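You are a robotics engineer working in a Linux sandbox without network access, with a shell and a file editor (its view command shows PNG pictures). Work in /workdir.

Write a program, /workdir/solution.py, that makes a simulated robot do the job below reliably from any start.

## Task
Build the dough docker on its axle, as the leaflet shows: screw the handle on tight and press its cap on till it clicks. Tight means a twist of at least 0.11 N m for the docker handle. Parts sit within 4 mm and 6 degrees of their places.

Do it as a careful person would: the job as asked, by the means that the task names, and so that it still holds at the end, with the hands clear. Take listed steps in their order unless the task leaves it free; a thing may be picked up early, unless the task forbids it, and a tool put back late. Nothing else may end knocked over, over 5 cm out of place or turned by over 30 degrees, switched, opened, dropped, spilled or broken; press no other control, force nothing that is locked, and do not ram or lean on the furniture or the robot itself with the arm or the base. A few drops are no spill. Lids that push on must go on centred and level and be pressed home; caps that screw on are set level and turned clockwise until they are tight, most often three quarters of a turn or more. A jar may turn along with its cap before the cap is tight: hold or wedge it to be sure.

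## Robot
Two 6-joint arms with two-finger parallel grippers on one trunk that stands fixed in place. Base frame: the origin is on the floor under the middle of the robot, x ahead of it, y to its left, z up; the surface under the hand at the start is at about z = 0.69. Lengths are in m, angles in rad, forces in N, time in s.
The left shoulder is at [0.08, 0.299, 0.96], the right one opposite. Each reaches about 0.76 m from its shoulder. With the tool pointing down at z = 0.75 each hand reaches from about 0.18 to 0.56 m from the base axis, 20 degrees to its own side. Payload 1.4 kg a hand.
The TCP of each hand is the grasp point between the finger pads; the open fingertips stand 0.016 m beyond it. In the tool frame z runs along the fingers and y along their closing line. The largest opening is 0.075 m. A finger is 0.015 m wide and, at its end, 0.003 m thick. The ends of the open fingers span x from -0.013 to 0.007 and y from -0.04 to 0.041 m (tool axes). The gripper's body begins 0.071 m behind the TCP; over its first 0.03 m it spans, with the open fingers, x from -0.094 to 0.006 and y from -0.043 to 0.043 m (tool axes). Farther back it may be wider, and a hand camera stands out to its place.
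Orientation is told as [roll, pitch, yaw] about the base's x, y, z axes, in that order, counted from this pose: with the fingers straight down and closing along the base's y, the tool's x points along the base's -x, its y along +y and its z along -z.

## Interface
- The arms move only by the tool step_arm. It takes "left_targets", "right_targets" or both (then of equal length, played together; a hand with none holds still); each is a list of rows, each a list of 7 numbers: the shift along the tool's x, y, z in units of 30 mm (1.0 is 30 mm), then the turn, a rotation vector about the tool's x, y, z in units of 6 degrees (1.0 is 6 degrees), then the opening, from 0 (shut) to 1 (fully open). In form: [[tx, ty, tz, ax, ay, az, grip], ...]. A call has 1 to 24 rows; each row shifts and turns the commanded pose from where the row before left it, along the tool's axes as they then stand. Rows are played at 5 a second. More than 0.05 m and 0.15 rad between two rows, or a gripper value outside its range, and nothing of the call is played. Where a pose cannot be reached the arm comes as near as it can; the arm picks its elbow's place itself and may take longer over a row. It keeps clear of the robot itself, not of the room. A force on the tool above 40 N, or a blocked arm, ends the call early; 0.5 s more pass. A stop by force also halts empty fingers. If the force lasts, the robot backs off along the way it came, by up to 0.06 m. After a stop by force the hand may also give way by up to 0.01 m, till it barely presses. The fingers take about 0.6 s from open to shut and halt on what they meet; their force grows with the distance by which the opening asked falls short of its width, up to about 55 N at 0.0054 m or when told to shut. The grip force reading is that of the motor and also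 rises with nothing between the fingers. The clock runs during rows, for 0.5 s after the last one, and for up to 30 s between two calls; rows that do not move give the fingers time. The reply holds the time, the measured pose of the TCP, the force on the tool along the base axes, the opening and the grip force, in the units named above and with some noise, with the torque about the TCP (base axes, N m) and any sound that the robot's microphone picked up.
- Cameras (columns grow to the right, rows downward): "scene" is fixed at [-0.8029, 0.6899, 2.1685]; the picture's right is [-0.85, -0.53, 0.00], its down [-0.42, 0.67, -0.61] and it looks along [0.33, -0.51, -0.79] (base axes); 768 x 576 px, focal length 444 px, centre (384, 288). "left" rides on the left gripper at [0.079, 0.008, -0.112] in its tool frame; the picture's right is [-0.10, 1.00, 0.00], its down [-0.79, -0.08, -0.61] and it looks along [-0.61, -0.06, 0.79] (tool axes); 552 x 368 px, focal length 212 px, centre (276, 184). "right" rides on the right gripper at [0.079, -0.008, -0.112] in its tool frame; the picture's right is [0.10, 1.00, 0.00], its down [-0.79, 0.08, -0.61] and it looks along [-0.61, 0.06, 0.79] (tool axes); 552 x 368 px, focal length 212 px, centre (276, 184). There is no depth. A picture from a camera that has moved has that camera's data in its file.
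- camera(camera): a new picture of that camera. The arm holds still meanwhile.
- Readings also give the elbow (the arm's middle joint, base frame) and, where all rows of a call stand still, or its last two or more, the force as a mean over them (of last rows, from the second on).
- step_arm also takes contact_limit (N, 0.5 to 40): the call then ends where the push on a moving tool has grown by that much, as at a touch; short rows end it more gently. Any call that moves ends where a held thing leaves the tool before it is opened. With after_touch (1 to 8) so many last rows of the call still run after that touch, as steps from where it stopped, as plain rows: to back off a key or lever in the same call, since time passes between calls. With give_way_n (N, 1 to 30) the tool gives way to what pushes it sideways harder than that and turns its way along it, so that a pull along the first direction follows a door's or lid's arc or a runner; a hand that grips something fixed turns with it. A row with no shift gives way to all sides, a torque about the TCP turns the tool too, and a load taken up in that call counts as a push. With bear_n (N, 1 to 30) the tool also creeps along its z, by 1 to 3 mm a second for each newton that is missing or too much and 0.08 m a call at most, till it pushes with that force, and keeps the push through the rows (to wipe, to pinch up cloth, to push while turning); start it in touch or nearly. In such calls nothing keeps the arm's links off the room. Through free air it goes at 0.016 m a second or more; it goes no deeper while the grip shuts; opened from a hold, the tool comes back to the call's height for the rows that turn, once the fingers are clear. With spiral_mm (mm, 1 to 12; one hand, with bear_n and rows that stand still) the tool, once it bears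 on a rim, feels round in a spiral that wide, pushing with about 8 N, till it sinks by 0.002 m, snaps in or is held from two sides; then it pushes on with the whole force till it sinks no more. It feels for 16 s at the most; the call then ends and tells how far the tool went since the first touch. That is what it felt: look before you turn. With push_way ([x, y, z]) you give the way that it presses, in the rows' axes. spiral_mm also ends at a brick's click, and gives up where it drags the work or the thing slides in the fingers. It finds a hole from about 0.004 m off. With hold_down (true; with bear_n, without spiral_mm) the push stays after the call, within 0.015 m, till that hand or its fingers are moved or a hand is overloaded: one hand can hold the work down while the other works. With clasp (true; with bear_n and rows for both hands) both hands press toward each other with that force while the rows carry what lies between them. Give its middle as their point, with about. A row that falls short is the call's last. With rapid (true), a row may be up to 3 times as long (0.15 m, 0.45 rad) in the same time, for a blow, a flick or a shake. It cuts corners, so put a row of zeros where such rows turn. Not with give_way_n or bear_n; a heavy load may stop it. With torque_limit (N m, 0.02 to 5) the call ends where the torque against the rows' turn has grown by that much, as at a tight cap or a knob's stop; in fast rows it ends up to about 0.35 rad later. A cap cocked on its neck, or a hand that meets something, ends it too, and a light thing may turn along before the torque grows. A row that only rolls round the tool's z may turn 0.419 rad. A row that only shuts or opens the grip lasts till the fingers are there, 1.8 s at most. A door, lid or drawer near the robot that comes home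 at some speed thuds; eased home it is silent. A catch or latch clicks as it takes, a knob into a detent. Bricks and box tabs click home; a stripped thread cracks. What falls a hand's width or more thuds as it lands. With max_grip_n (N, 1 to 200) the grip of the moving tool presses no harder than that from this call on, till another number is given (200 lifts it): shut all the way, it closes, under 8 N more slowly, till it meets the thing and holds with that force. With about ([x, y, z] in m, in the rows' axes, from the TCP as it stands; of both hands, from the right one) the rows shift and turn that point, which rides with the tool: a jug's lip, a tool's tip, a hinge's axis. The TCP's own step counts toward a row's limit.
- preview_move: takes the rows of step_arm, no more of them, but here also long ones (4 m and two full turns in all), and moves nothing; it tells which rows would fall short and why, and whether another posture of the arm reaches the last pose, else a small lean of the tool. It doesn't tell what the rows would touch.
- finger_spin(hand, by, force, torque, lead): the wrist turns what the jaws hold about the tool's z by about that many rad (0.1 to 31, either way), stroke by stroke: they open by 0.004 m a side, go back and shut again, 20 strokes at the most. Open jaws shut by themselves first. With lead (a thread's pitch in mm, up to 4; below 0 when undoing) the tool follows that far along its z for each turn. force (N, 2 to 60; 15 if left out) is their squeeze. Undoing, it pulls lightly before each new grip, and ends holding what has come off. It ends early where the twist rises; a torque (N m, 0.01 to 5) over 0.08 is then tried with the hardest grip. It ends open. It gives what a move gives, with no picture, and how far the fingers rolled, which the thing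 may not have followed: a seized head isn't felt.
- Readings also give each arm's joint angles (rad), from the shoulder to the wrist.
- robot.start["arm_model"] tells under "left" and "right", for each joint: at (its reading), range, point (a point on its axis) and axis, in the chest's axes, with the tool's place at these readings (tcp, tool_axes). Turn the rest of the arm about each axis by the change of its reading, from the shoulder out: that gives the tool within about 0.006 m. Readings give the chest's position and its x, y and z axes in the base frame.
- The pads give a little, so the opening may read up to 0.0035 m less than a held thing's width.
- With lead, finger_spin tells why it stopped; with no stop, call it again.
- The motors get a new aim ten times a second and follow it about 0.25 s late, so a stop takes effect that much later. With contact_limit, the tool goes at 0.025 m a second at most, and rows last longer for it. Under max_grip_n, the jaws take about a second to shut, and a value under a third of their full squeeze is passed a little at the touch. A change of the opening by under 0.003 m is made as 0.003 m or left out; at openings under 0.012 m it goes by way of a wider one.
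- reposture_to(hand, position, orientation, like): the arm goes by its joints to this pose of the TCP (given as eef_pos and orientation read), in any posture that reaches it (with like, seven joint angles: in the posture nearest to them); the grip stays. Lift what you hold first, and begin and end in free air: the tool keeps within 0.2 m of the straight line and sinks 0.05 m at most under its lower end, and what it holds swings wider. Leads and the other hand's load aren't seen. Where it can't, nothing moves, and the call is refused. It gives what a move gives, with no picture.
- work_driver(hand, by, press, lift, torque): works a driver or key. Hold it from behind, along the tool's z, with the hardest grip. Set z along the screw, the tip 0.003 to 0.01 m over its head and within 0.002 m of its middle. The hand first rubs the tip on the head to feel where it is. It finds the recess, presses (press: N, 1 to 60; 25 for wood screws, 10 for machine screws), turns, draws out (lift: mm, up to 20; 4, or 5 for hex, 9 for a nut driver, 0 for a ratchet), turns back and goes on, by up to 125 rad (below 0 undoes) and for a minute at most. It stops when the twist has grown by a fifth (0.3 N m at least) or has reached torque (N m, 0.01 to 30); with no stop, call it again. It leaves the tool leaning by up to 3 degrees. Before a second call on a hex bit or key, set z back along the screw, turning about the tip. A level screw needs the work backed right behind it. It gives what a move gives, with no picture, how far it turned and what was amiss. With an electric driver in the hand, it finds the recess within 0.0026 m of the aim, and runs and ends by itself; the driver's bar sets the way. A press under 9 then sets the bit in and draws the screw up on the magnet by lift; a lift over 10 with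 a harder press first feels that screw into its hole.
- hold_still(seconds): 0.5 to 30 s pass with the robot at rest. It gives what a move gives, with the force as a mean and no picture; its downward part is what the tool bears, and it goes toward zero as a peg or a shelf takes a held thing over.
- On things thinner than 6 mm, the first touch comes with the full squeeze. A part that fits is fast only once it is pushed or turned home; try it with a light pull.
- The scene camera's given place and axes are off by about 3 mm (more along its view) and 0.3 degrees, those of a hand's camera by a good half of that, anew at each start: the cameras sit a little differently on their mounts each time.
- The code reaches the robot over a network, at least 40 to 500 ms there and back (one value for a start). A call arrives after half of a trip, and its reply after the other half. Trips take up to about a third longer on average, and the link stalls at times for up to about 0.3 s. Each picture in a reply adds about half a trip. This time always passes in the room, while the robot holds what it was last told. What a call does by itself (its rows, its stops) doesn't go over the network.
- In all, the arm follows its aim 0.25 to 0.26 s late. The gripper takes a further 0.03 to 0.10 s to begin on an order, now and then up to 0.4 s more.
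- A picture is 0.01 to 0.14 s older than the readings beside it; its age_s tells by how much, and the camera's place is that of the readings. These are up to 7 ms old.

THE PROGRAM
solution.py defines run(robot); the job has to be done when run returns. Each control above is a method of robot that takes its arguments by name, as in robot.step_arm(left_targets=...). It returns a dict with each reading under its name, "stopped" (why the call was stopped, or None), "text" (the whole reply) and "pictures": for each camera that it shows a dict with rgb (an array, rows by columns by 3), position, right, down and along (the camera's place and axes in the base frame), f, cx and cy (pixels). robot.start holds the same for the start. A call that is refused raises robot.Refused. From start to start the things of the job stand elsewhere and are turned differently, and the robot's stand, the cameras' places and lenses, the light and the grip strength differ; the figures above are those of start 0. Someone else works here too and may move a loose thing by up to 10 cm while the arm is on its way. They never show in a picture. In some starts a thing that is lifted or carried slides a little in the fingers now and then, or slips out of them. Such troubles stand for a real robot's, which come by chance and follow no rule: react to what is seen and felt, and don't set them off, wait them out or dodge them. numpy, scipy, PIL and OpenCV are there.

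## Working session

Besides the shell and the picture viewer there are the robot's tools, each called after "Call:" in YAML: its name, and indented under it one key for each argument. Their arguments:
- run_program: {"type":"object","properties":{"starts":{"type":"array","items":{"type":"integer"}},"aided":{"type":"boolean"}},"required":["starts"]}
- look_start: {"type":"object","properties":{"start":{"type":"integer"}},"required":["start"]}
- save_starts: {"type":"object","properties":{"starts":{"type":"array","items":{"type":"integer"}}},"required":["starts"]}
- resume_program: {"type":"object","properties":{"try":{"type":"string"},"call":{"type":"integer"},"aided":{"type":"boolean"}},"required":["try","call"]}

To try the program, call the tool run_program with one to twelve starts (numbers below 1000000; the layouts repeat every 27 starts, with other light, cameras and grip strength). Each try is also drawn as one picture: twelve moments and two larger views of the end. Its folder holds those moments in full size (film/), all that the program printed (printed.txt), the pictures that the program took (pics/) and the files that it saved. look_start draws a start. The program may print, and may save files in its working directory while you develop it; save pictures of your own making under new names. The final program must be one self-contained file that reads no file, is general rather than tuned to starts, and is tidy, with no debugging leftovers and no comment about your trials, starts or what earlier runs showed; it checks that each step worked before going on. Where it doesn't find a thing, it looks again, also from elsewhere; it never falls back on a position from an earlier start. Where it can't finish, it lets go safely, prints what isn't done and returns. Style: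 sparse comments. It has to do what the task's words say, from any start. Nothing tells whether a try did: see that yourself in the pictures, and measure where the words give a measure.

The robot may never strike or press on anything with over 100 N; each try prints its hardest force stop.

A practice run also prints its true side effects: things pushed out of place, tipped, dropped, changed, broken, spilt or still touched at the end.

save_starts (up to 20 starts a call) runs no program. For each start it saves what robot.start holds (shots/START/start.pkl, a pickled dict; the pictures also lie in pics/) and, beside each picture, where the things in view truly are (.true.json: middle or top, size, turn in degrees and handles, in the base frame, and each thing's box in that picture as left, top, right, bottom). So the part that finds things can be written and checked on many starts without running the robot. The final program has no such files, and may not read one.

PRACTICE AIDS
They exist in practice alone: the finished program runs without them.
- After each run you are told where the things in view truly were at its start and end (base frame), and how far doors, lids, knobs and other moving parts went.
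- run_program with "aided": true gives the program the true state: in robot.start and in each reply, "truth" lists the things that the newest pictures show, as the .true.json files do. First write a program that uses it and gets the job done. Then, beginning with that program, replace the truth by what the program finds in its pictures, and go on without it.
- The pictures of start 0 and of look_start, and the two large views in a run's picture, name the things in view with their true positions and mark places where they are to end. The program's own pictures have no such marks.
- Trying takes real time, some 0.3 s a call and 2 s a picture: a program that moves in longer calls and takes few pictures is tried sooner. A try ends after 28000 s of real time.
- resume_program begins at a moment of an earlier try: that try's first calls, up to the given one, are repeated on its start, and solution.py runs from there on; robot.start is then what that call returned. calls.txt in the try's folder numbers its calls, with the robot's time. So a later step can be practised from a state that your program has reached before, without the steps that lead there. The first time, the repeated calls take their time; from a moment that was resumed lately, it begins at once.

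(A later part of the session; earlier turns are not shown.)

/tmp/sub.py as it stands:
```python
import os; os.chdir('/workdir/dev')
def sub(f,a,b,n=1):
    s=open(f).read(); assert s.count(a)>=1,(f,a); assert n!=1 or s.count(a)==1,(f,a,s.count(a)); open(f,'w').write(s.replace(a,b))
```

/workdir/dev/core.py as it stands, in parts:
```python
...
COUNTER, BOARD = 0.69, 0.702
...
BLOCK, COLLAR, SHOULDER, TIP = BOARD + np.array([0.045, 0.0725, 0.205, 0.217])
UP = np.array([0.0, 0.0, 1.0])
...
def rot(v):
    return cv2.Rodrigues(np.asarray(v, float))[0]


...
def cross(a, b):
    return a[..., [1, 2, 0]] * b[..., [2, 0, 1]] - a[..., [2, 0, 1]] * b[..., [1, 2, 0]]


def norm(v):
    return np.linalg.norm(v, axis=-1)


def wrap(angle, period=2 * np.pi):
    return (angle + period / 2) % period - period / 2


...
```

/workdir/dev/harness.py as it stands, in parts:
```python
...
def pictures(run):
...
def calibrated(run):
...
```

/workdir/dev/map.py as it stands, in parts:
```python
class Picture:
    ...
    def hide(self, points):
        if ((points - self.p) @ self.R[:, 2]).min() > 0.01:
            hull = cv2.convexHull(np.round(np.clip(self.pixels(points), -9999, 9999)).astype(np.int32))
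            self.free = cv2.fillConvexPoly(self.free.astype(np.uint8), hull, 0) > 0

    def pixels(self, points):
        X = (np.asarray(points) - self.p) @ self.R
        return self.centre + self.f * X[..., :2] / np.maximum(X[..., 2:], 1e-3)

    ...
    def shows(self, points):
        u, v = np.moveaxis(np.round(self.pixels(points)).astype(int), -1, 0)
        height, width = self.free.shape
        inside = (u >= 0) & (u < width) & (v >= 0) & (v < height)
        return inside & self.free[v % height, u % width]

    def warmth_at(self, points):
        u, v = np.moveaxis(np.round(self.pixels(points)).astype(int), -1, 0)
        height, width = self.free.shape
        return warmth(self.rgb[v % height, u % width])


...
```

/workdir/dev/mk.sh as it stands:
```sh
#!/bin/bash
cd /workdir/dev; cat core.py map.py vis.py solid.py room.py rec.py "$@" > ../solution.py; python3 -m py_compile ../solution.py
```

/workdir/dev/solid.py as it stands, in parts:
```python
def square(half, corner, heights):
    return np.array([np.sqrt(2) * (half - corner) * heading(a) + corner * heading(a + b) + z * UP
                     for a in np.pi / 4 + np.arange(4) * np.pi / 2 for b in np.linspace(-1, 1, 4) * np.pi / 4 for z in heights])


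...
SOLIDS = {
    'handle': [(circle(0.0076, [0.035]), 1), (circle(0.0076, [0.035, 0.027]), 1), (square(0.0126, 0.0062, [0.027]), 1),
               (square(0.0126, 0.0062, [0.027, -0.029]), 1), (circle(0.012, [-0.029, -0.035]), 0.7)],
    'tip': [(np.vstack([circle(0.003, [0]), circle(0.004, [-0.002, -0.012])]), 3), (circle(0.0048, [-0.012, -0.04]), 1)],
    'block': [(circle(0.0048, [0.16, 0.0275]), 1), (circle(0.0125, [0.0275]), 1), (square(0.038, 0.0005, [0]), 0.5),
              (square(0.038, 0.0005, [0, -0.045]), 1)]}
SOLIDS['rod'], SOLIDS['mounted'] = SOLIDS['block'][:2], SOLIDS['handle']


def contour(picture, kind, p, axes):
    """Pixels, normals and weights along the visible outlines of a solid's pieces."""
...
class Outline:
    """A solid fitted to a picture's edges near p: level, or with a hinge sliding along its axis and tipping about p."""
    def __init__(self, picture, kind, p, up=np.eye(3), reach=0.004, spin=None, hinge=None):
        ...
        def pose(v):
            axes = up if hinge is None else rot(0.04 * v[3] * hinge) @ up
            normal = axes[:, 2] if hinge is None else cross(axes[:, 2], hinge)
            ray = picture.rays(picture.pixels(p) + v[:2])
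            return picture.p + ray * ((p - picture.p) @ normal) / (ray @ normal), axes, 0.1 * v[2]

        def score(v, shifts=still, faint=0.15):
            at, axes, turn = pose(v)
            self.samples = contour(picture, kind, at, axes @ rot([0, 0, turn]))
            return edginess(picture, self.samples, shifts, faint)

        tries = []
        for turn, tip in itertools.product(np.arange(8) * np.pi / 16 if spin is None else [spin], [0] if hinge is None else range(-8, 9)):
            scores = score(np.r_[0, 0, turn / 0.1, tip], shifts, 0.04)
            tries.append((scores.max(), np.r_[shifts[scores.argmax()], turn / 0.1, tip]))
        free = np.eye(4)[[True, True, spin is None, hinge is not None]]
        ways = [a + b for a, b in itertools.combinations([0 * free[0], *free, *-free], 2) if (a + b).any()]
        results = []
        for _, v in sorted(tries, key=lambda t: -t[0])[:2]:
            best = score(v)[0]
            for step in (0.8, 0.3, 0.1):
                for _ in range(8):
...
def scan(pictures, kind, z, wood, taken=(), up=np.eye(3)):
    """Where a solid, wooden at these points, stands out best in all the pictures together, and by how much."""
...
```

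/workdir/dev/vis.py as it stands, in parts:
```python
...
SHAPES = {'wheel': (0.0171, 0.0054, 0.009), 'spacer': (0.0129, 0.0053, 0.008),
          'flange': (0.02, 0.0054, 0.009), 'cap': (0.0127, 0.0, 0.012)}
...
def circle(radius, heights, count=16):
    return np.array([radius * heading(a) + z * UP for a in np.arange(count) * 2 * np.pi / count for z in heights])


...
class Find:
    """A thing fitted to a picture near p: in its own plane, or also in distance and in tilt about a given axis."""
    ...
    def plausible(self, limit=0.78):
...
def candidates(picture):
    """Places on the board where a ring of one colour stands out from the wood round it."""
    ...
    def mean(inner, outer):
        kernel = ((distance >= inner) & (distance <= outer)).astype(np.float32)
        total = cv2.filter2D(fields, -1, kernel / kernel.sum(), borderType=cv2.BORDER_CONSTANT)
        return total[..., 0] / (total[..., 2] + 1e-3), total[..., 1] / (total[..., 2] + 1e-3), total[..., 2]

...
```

View /tmp/v149.png

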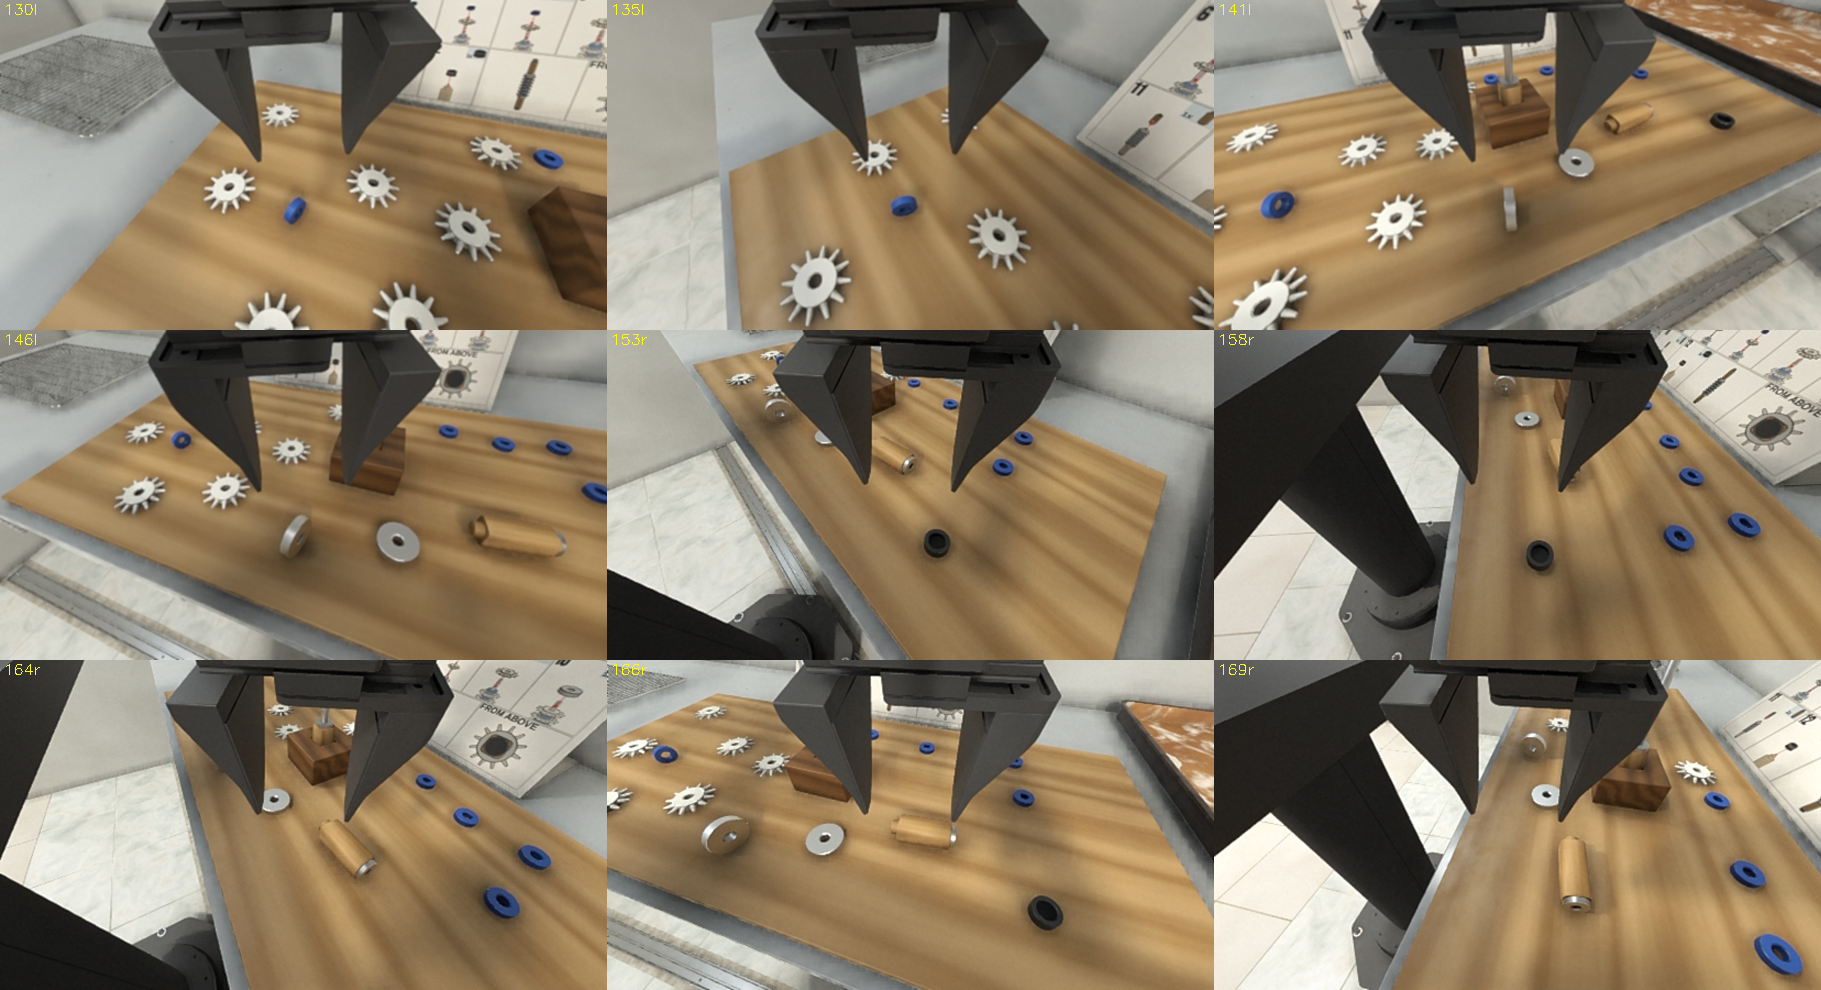

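```bash
cd /workdir && cat dev/crops.py && PYTHONPATH=/tmp python3 - <<'E'
from sub import *
sub('solid.py',"""SOLIDS['rod'], SOLIDS['mounted'] = SOLIDS['block'][:2], SOLIDS['handle']
""","""SOLIDS['rod'], SOLIDS['mounted'] = SOLIDS['block'][:2], SOLIDS['handle']
SOLIDS.update({kind: [(circle(radius, [height / 2, -height / 2]), 1)] for kind, (radius, _, height) in SHAPES.items()})
ON_SIDE = rot([0, np.pi / 2, 0])
""")
sub('solid.py',"""            axes = up if hinge is None else rot(0.04 * v[3] * hinge) @ up
            normal = axes[:, 2] if hinge is None else cross(axes[:, 2], hinge)
""","""            axes = up if hinge is None else rot(0.04 * v[3] * hinge) @ up
            normal = UP if hinge is None else cross(axes[:, 2], hinge)
""")
sub('solid.py',"contour(picture, kind, at, axes @ rot([0, 0, turn]))","contour(picture, kind, at, rot([0, 0, turn]) @ axes)")
sub('solid.py',"""        for turn, tip in itertools.product(np.arange(8) * np.pi / 16 if spin is None else [spin], [0] if hinge is None else range(-8, 9)):
""","""        turns = np.arange(8 if up[2, 2] > 0.5 else 32) * np.pi / 16 if spin is None else [spin]
        for turn, tip in itertools.product(turns, [0] if hinge is None else range(-8, 9)):
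""")
E
dev/mk.sh job.py
cat > /tmp/t62.py <<'E'
import sys; sys.path.insert(0,'/workdir/dev')
from harness import *
run=sys.argv[1]
arms,P=calibrated(run)
rng=np.random.default_rng(0)
for p in P:
    for t in p.truth:
        if 80<t['tilt']<100 and t['centre'][2]<0.725 and p.shows(np.array(t['centre'])) and norm(t['centre']-p.p)<0.45 and p.width>0.04 and p.tcp[2]>0.78:
            c=np.array(t['centre']); t0=time.time()
            f=Outline(p,t['kind'],c+np.r_[rng.normal(size=2)*0.002,0],ON_SIDE,0.008)
            ax=t.get('axes')
            print(p.i,t['kind'],'d %.2f'%norm(c-p.p),'misfit %.2f'%f.misfit,(f.p-c)*1e3,'spin %.0f'%np.degrees(wrap(f.spin)),'yaw',t['yaw'],'%.1fs'%(time.time()-t0))
print(t)
E
python3 /tmp/t62.py 033_start7; python3 /tmp/t62.py 033_start3
```

```text
"""crops.py helpers: montage of crops."""
import cv2,numpy as np
def crop(rgb,uv,half=40,scale=4,tag='',marks=()):
    u,v=np.round(uv).astype(int); im=cv2.copyMakeBorder(np.clip(rgb,0,255).astype(np.uint8),400,400,400,400,0)
    u=int(np.clip(u,-300,800)); v=int(np.clip(v,-300,650))
    im=im[v+400-half:v+400+half,u+400-half:u+400+half]
    im=cv2.resize(im,None,fx=scale,fy=scale,interpolation=cv2.INTER_CUBIC)
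    for m in marks:
        pts,col=m
        for p in np.atleast_2d(pts):
            x,y=(p-[u-half,v-half]+0.5)*scale
            if abs(x)<1e4 and abs(y)<1e4: cv2.circle(im,(int(x),int(y)),1,col,-1)
    im=np.ascontiguousarray(im[::-1,::-1,::-1]); cv2.putText(im,tag,(3,14),0,0.45,(0,255,255),1); return im
def sheet(ims,cols,out):
    ims=list(ims)
    while len(ims)%cols: ims.append(ims[0]*0)
    cv2.imwrite(out,np.vstack([np.hstack(ims[i:i+cols]) for i in range(0,len(ims),cols)]))
80 flange d 0.20 misfit 0.24 [-0.6047 -0.3675  0.    ] spin 76 yaw 165.0 0.1s
130 spacer d 0.24 misfit 0.09 [0.3663 0.8002 0.    ] spin 70 yaw 160.0 0.1s
132 flange d 0.33 misfit 0.28 [-0.1858 -0.7886  0.    ] spin 74 yaw 165.0 0.1s
132 spacer d 0.24 misfit 0.13 [0.3765 0.5956 0.    ] spin 72 yaw 160.0 0.0s
135 spacer d 0.24 misfit 0.08 [0.3252 0.7283 0.    ] spin 68 yaw 160.0 0.1s
138 spacer d 0.24 misfit 0.09 [0.0371 0.3606 0.    ] spin 69 yaw 160.0 0.1s
141 flange d 0.23 misfit 0.17 [-0.0519 -0.1172  0.    ] spin 75 yaw 165.0 0.1s
141 spacer d 0.34 misfit 0.07 [0.7637 0.675  0.    ] spin 73 yaw 160.0 0.0s
141 handle d 0.35 misfit 0.39 [-0.8838  0.4906  0.    ] spin 95 yaw -175.0 0.2s
143 flange d 0.24 misfit 0.28 [-0.4875 -0.5637  0.    ] spin 74 yaw 165.0 0.1s
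143 handle d 0.38 misfit 0.36 [0.1308 0.9071 0.    ] spin 96 yaw -175.0 0.2s
146 flange d 0.23 misfit 0.26 [ 0.1521 -0.1961  0.    ] spin 75 yaw 165.0 0.1s
146 handle d 0.31 misfit 0.33 [ 0.3903 -2.0081  0.    ] spin -83 yaw -175.0 0.1s
149 flange d 0.24 misfit 0.27 [ 0.4046 -0.9844  0.    ] spin 75 yaw 165.0 0.1s
153 flange d 0.44 misfit 0.48 [-1.93    2.2542  0.    ] spin 55 yaw 165.0 0.0s
153 handle d 0.32 misfit 0.35 [2.0611 0.2187 0.    ] spin 93 yaw -175.0 0.1s
155 handle d 0.29 misfit 0.37 [0.187  0.3263 0.    ] spin 96 yaw -175.0 0.2s
161 handle d 0.26 misfit 0.32 [0.7031 0.4298 0.    ] spin 96 yaw -175.0 0.2s
164 handle d 0.26 misfit 0.35 [0.9239 0.0563 0.    ] spin 95 yaw -175.0 0.1s
166 flange d 0.31 misfit 0.30 [0.3001 0.9684 0.    ] spin 72 yaw 165.0 0.1s
166 handle d 0.26 misfit 0.37 [-0.1697 -0.137   0.    ] spin 96 yaw -175.0 0.2s
169 flange d 0.38 misfit 0.39 [ -2.106  -10.6522   0.    ] spin 83 yaw 165.0 0.1s
169 handle d 0.25 misfit 0.34 [-0.0397  0.9746  0.    ] spin 95 yaw -175.0 0.2s
172 handle d 0.26 misfit 0.34 [-0.006  -1.5718  0.    ] spin -83 yaw -175.0 0.2s
{'name': 'docker axle', 'centre': [0.459, 0.04, 0.81], 'size': [0.026, 0.026, 0.217], 'yaw': -90.0, 'tilt': 0, 'foot_top_z': [0.702, 0.919], 'kind': 'axle'}
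70 flange d 0.20 misfit 0.30 [-0.3783 -1.1292  0.    ] spin 60 yaw -29.0 0.1s
92 flange d 0.32 misfit 0.47 [0.4745 0.8587 0.    ] spin 66 yaw -29.0 0.0s
119 handle d 0.23 misfit 0.34 [0.0685 0.8891 0.    ] spin 134 yaw -135.0 0.1s
123 flange d 0.24 misfit 0.34 [ 1.9279 -0.5945  0.    ] spin 60 yaw -29.0 0.1s
125 flange d 0.24 misfit 0.20 [ 1.5666 -1.3392  0.    ] spin 61 yaw -29.0 0.0s
128 flange d 0.24 misfit 0.31 [0.3161 0.0055 0.    ] spin 61 yaw -29.0 0.0s
131 flange d 0.24 misfit 0.34 [ 0.0811 -0.826   0.    ] spin 60 yaw -29.0 0.0s
139 flange d 0.35 misfit 0.27 [0.5345 0.4314 0.    ] spin 66 yaw -29.0 0.0s
139 handle d 0.30 misfit 0.34 [0.5397 0.2485 0.    ] spin -46 yaw -135.0 0.1s
142 handle d 0.32 misfit 0.37 [ 0.1373 -0.8759  0.    ] spin -46 yaw -135.0 0.1s
147 handle d 0.24 misfit 0.37 [ 1.232  -0.6291  0.    ] spin -46 yaw -135.0 0.2s
149 handle d 0.24 misfit 0.35 [ 0.3153 -0.2122  0.    ] spin -46 yaw -135.0 0.2s
152 handle d 0.24 misfit 0.32 [ 0.1891 -0.8293  0.    ] spin -44 yaw -135.0 0.2s
155 handle d 0.24 misfit 0.41 [1.1952 0.2917 0.    ] spin -47 yaw -135.0 0.1s
{'name': 'docker handle', 'centre': [0.416, -0.107, 0.715], 'size': [0.027, 0.027, 0.07], 'yaw': -135.0, 'tilt': 91, 'foot_top_z': [0.701, 0.729], 'kind': 'handle'}
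```

```bash
cd /workdir && PYTHONPATH=/tmp python3 - <<'E'
from sub import *
sub('solid.py',"""        turns = np.arange(8 if up[2, 2] > 0.5 else 32) * np.pi / 16 if spin is None else [spin]
""","""        turns = np.arange(-4, 4) * np.pi / 16 if spin is None else [spin]
""")
E
cat > /tmp/t63.py <<'E'
import sys; sys.path.insert(0,'/workdir/dev')
from harness import *
W={'flange': 0.0385, 'spacer': 0.0248, 'cap': 0.0245, 'handle': 0.0253}
run=sys.argv[1]; first=int(sys.argv[2]); step=int(sys.argv[3]) if len(sys.argv)>3 else 1
arms,P=calibrated(run)
V=[p for p in P if p.i>=first and p.tcp[2]>0.78 and p.width>0.03][:60]
T=[]
for p in V[::-1]:
    for t in p.truth:
        if all(norm(np.array(t['centre'])-u['centre'])>0.01 for u in T): T.append(t)
ups=[t for t in T if 80<t['tilt']<100]
axle=np.array([t for p in P for t in p.truth if t['kind']=='axle'][0]['centre'])
for p in V:
    p.hide(np.r_[axle[:2],0]+circle(0.03,(BLOCK,TIP+0.002))); p.hide(np.r_[axle[:2],BLOCK]+square(0.039,0.001,(0.001,-0.043)))
for k in range(2,len(V),step):
    ps=V[k-2:k+1]; line=str(ps[-1].i)
    for kind in sys.argv[4:] or W:
        t0=time.time(); h=W[kind]/2
        taken=[(np.array(t['centre']),0.06 if t['kind']=='axle' else 0.022) for t in T if not(t in ups and t['kind']==kind)]
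        tries=[(*scan(ps,kind,BOARD+h,circle(0.045,[-h],8),taken,up),up) for up in [rot([0,0,j*np.pi/6])@ON_SIDE for j in range(6)]]
        c,score,up=max(tries,key=lambda t:t[1])
        fs=[(p,Outline(p,kind,c,up,0.008)) for p in ps if p.shows(c) and norm(c-p.p)<0.55]
        true=[t for t in ups if t['kind']==kind]
        ok=true and norm(true[0]['centre']-c)<0.01
        vis=true and sum(p.shows(np.array(true[0]['centre'])) and norm(true[0]['centre']-p.p)<0.45 for p in ps)
        line+=' | %s %s%s %.2f %s'%(kind[0],'OK' if ok else '--',vis or 0,score,' '.join('%.2f/%.1f'%(f.misfit,p.warmth_at(f.p+h*UP)) for p,f in fs))
    print(line,'%.0fs'%(time.time()-t0),flush=True)
E
(python3 /tmp/t63.py 033_start7 128 > /tmp/a0.txt & python3 /tmp/t63.py 033_start3 121 >/tmp/a1.txt; wait); cat /tmp/a0.txt /tmp/a1.txt
```

```text
135 | f OK1 0.10 0.28/0.1 | s OK3 0.30 0.09/-1.0 0.12/-1.1 0.08/-1.0 | c --0 0.08 0.27/0.8 | h --0 0.07 0.51/0.6 0.57/0.5 0.47/0.6 5s
138 | f OK1 0.10 0.28/0.1 | s OK3 0.27 0.12/-1.1 0.08/-1.0 0.09/-1.0 | c --0 0.08 0.27/0.8 | h --0 0.08 0.55/0.6 0.59/0.6 0.53/0.6 5s
141 | f OK1 0.08 0.17/0.1 | s OK3 0.29 0.08/-1.0 0.09/-1.0 0.07/-0.9 | c --0 0.07 0.24/0.3 0.47/0.5 | h --1 0.08 0.48/0.6 0.55/0.6 0.46/0.6 5s
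143 | f OK2 0.11 0.17/0.1 0.28/0.1 | s OK2 0.22 0.09/-1.0 0.07/-0.9 | c --0 0.09 0.44/0.6 0.37/0.6 | h --2 0.07 0.50/0.6 0.57/0.7 4s
146 | f OK3 0.13 0.17/0.1 0.28/0.1 0.26/0.0 | s OK1 0.17 0.07/-0.9 | c --0 0.12 0.23/0.4 0.20/0.2 | h OK3 0.09 0.42/0.7 0.36/0.7 0.30/0.7 5s
149 | f OK3 0.12 0.28/0.1 0.26/0.0 0.27/0.1 | s --0 0.09 0.17/0.2 | c --0 0.09 0.20/0.2 | h OK2 0.08 0.36/0.7 0.30/0.7 5s
153 | f OK3 0.11 0.26/0.0 0.27/0.1 0.48/0.0 | s --0 0.09 0.44/0.2 0.39/0.1 | c --0 0.09 0.20/0.2 0.53/0.6 | h OK2 0.09 0.30/0.7 0.34/0.6 4s
155 | f OK2 0.08 0.26/0.1 0.49/0.0 | s --0 0.09 0.39/0.1 0.45/0.1 | c --0 0.07 0.42/0.3 0.51/0.3 | h OK2 0.07 0.34/0.6 0.37/0.7 4s
158 | f --1 0.09 0.32/0.0 0.41/0.2 | s --0 0.11 0.14/0.2 0.14/-0.4 | c --0 0.11 0.33/0.1 0.23/0.4 | h --2 0.08 0.46/0.6 0.46/0.6 4s
161 | f --0 0.09 0.32/0.0 0.41/0.2 | s --0 0.11 0.14/0.2 0.14/-0.4 | c --0 0.11 0.17/0.2 0.25/-0.8 | h --2 0.08 0.50/0.6 0.49/0.5 0.42/0.6 4s
164 | f --0 0.09 0.41/0.2 0.37/0.1 | s --0 0.11 0.19/0.4 0.17/0.1 0.27/-0.1 | c --0 0.11 0.23/0.4 0.29/-0.7 0.30/0.1 | h --2 0.10 0.49/0.5 0.42/0.6 0.42/0.6 4s
166 | f --1 0.08 0.50/-0.8 0.48/0.5 0.47/0.1 | s OK0 0.14 0.08/-0.6 | c --0 0.11 0.22/0.1 0.33/0.3 0.18/0.4 | h --3 0.10 0.42/0.7 0.48/0.6 0.44/0.6 4s
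169 | f --2 0.10 0.40/0.6 0.39/0.4 | s OK0 0.14 0.08/-0.6 | c --0 0.10 0.30/0.1 0.18/0.1 0.20/-0.8 | h OK3 0.09 0.35/0.7 0.38/0.7 0.33/0.6 4s
172 | f --2 0.10 0.40/0.6 0.39/0.4 | s OK0 0.14 0.08/-0.6 | c --0 0.09 0.15/-0.3 0.16/-0.1 | h OK3 0.09 0.38/0.7 0.33/0.6 0.34/0.7 4sTraceback (most recent call last):
  File "/tmp/t63.py", line 12, in <module>
    axle=np.array([t for p in P for t in p.truth if t['kind']=='axle'][0]['centre'])
                  ~~~~~~~~~~~~~~~~~~~~~~~~~~~~~~~~~~~~~~~~~~~~~~~~~~~~^^^
IndexError: list index out of range
```

View /tmp/v150.png

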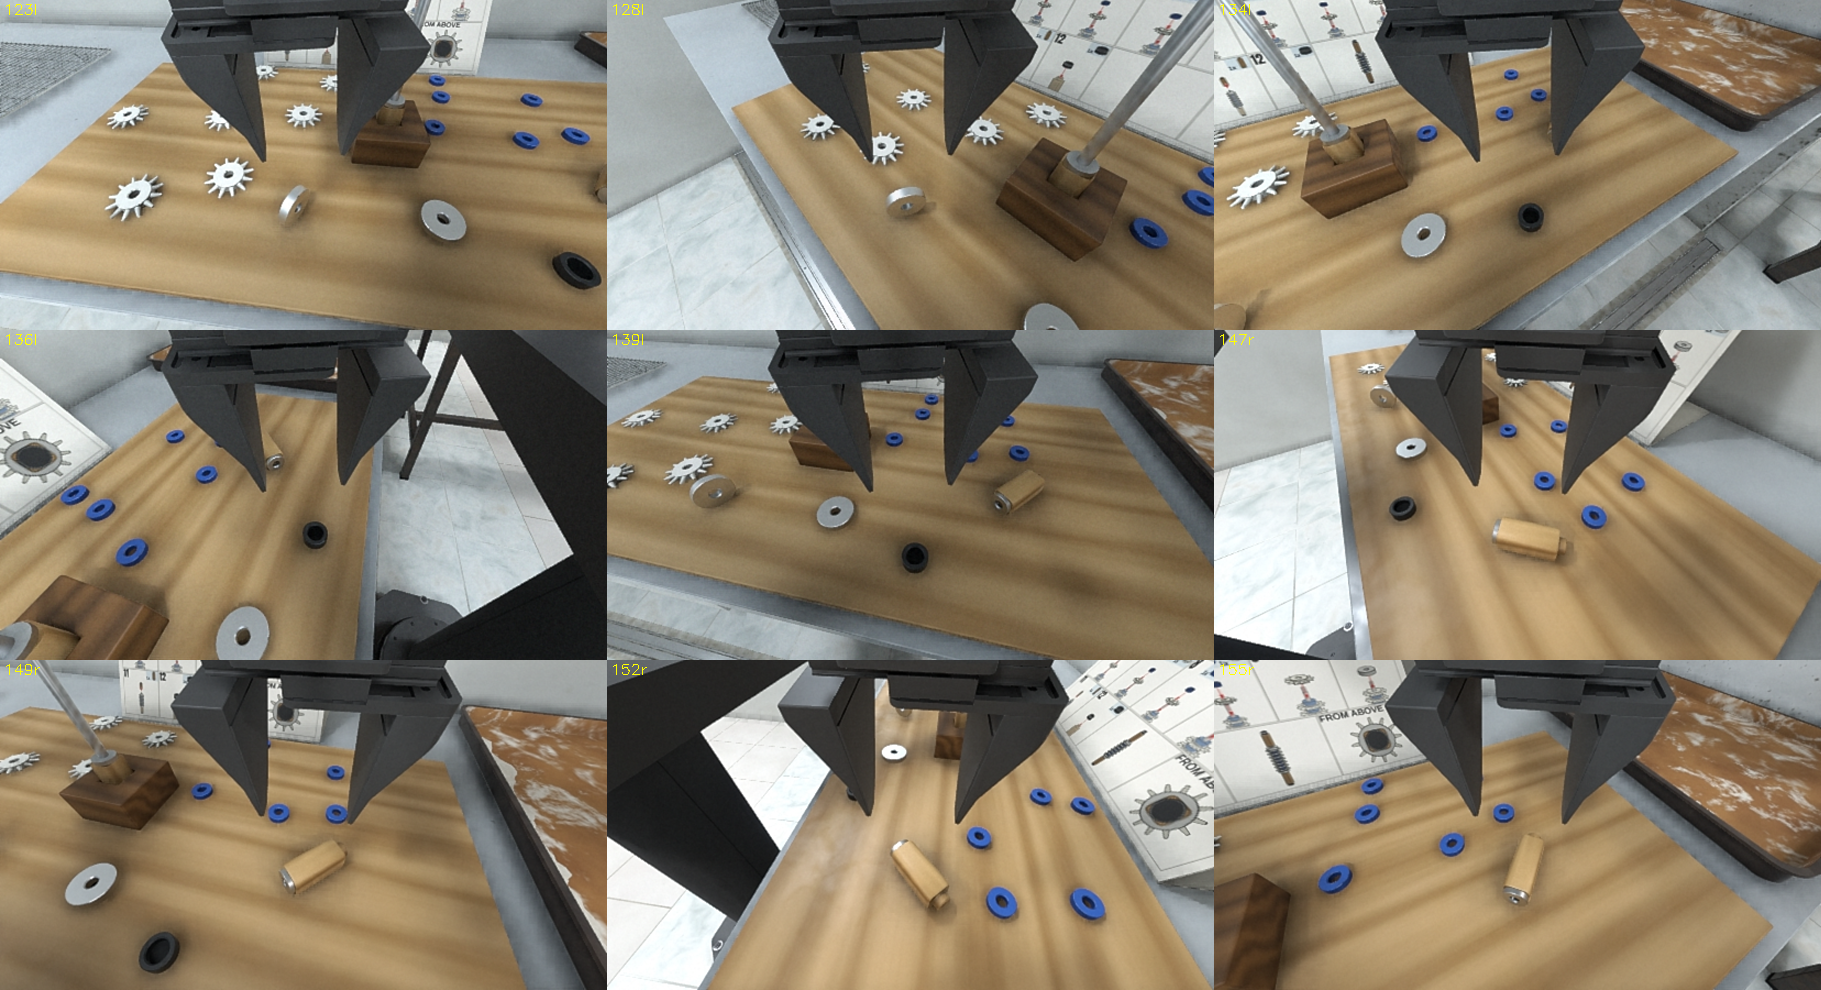

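```bash
cd /workdir && cat > /tmp/t64.py <<'E'
import sys; sys.path.insert(0,'/workdir/dev')
from harness import *
for run in sys.argv[1:]:
    arms,P=pictures(run); out=[]
    for p in P:
        if p.width<0.03: continue
        for kinds,top in candidates(p):
            if kinds==['cap'] and norm(top-p.p)<0.36:
                f=Find(p,'cap',np.r_[top[:2],0.708],reach=0.008)
                if f.plausible(0.75):
                    uv=p.pixels(f.p+np.vstack([circle(0.003,[0.006],12),circle(0.0102,[0.006],12)])).astype(np.float32)
                    l=cv2.remap(p.rgb.mean(2),uv[None],None,cv2.INTER_LINEAR)[0]
                    t=[t for t in p.truth if t['kind']=='cap']
                    out.append((p.i,norm(f.p-p.p),np.median(l[:12]),np.median(l[12:]),t[0]['tilt'] if t else -1))
    o=np.array(out); r=(o[:,2]+3)/(o[:,3]+3)
    print(run,len(o),'ratio',np.percentile(r,[0,10,50,100]).round(2),'ring',np.percentile(o[:,3],[0,50,100]).round(0))
    if run.startswith('033'): print(np.c_[o,r].round(2)[o[:,0]>90])
    else: print(np.c_[o,r].round(2)[np.argsort(r)[:2]])
E
(python3 /tmp/t64.py 033_start7 031_start39 031_start47 027_start49 027_start53 > /tmp/a0.txt 2>&1 & python3 /tmp/t64.py 033_start3 031_start20 027_start32 027_start37 027_start51 >/tmp/a1.txt 2>&1; wait); cat /tmp/a0.txt /tmp/a1.txt
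```

```text
033_start7 15 ratio [0.37 0.46 0.91 1.03] ring [ 0. 43. 59.]
[[105.     0.21  30.92  54.03 180.     0.59]
 [126.     0.26  18.15  46.19 180.     0.43]
 [153.     0.25  20.51  42.77 180.     0.51]
 [155.     0.25  17.92  27.02 180.     0.7 ]
 [158.     0.24  27.38  47.48 180.     0.6 ]
 [161.     0.26  12.39  38.79 180.     0.37]
 [166.     0.26  19.77  31.12  -1.     0.67]
 [172.     0.29  23.56  26.22 180.     0.91]]
031_start39 8 ratio [0.93 0.95 0.99 1.09] ring [38. 43. 88.]
[[624.     0.23  38.24  41.49   0.     0.93]
 [ 45.     0.28  44.    46.08  -1.     0.96]]
031_start47 13 ratio [0.95 0.98 1.02 1.3 ] ring [12. 34. 50.]
[[181.     0.35  33.03  34.96   0.     0.95]
 [184.     0.18  41.32  42.5    0.     0.97]]
027_start49 29 ratio [0.95 0.98 1.   1.07] ring [29. 45. 64.]
[[ 49.     0.34  42.79  45.38  -1.     0.95]
 [342.     0.36  43.24  44.54  -1.     0.97]]
027_start53 25 ratio [0.26 0.87 0.98 1.04] ring [ 8. 42. 80.]
[[253.     0.27   0.     8.45  -1.     0.26]
 [167.     0.36  36.98  43.5   -1.     0.86]]
033_start3 10 ratio [0.25 0.27 0.89 2.02] ring [21. 42. 53.]
[[ 92.     0.22  30.28  51.08  -1.     0.62]
 [119.     0.28  44.98  20.7   -1.     2.02]
 [134.     0.25   7.95  41.22  -1.     0.25]
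 [139.     0.25   6.92  32.97  -1.     0.28]
 [147.     0.28  36.63  23.66 180.     1.49]
 [149.     0.25  23.39  53.48 180.     0.47]]
031_start20 12 ratio [0.98 0.99 1.01 1.09] ring [45. 49. 74.]
[[110.     0.35  50.69  51.55  -1.     0.98]
 [175.     0.18  45.59  46.11  -1.     0.99]]
027_start32 25 ratio [0.96 0.98 1.01 1.08] ring [17. 47. 58.]
[[177.     0.36  48.31  50.44  -1.     0.96]
 [ 51.     0.35  56.15  57.89  -1.     0.97]]
027_start37 13 ratio [0.8  0.84 0.99 1.08] ring [ 0. 46. 85.]
[[ 80.     0.36  47.02  59.49  -1.     0.8 ]
 [826.     0.36  46.72  57.39  -1.     0.82]]
027_start51 25 ratio [0.89 1.   1.01 1.23] ring [18. 50. 70.]
[[191.     0.24  28.99  32.83  -1.     0.89]
 [236.     0.32  49.44  49.56  -1.     1.  ]]
```

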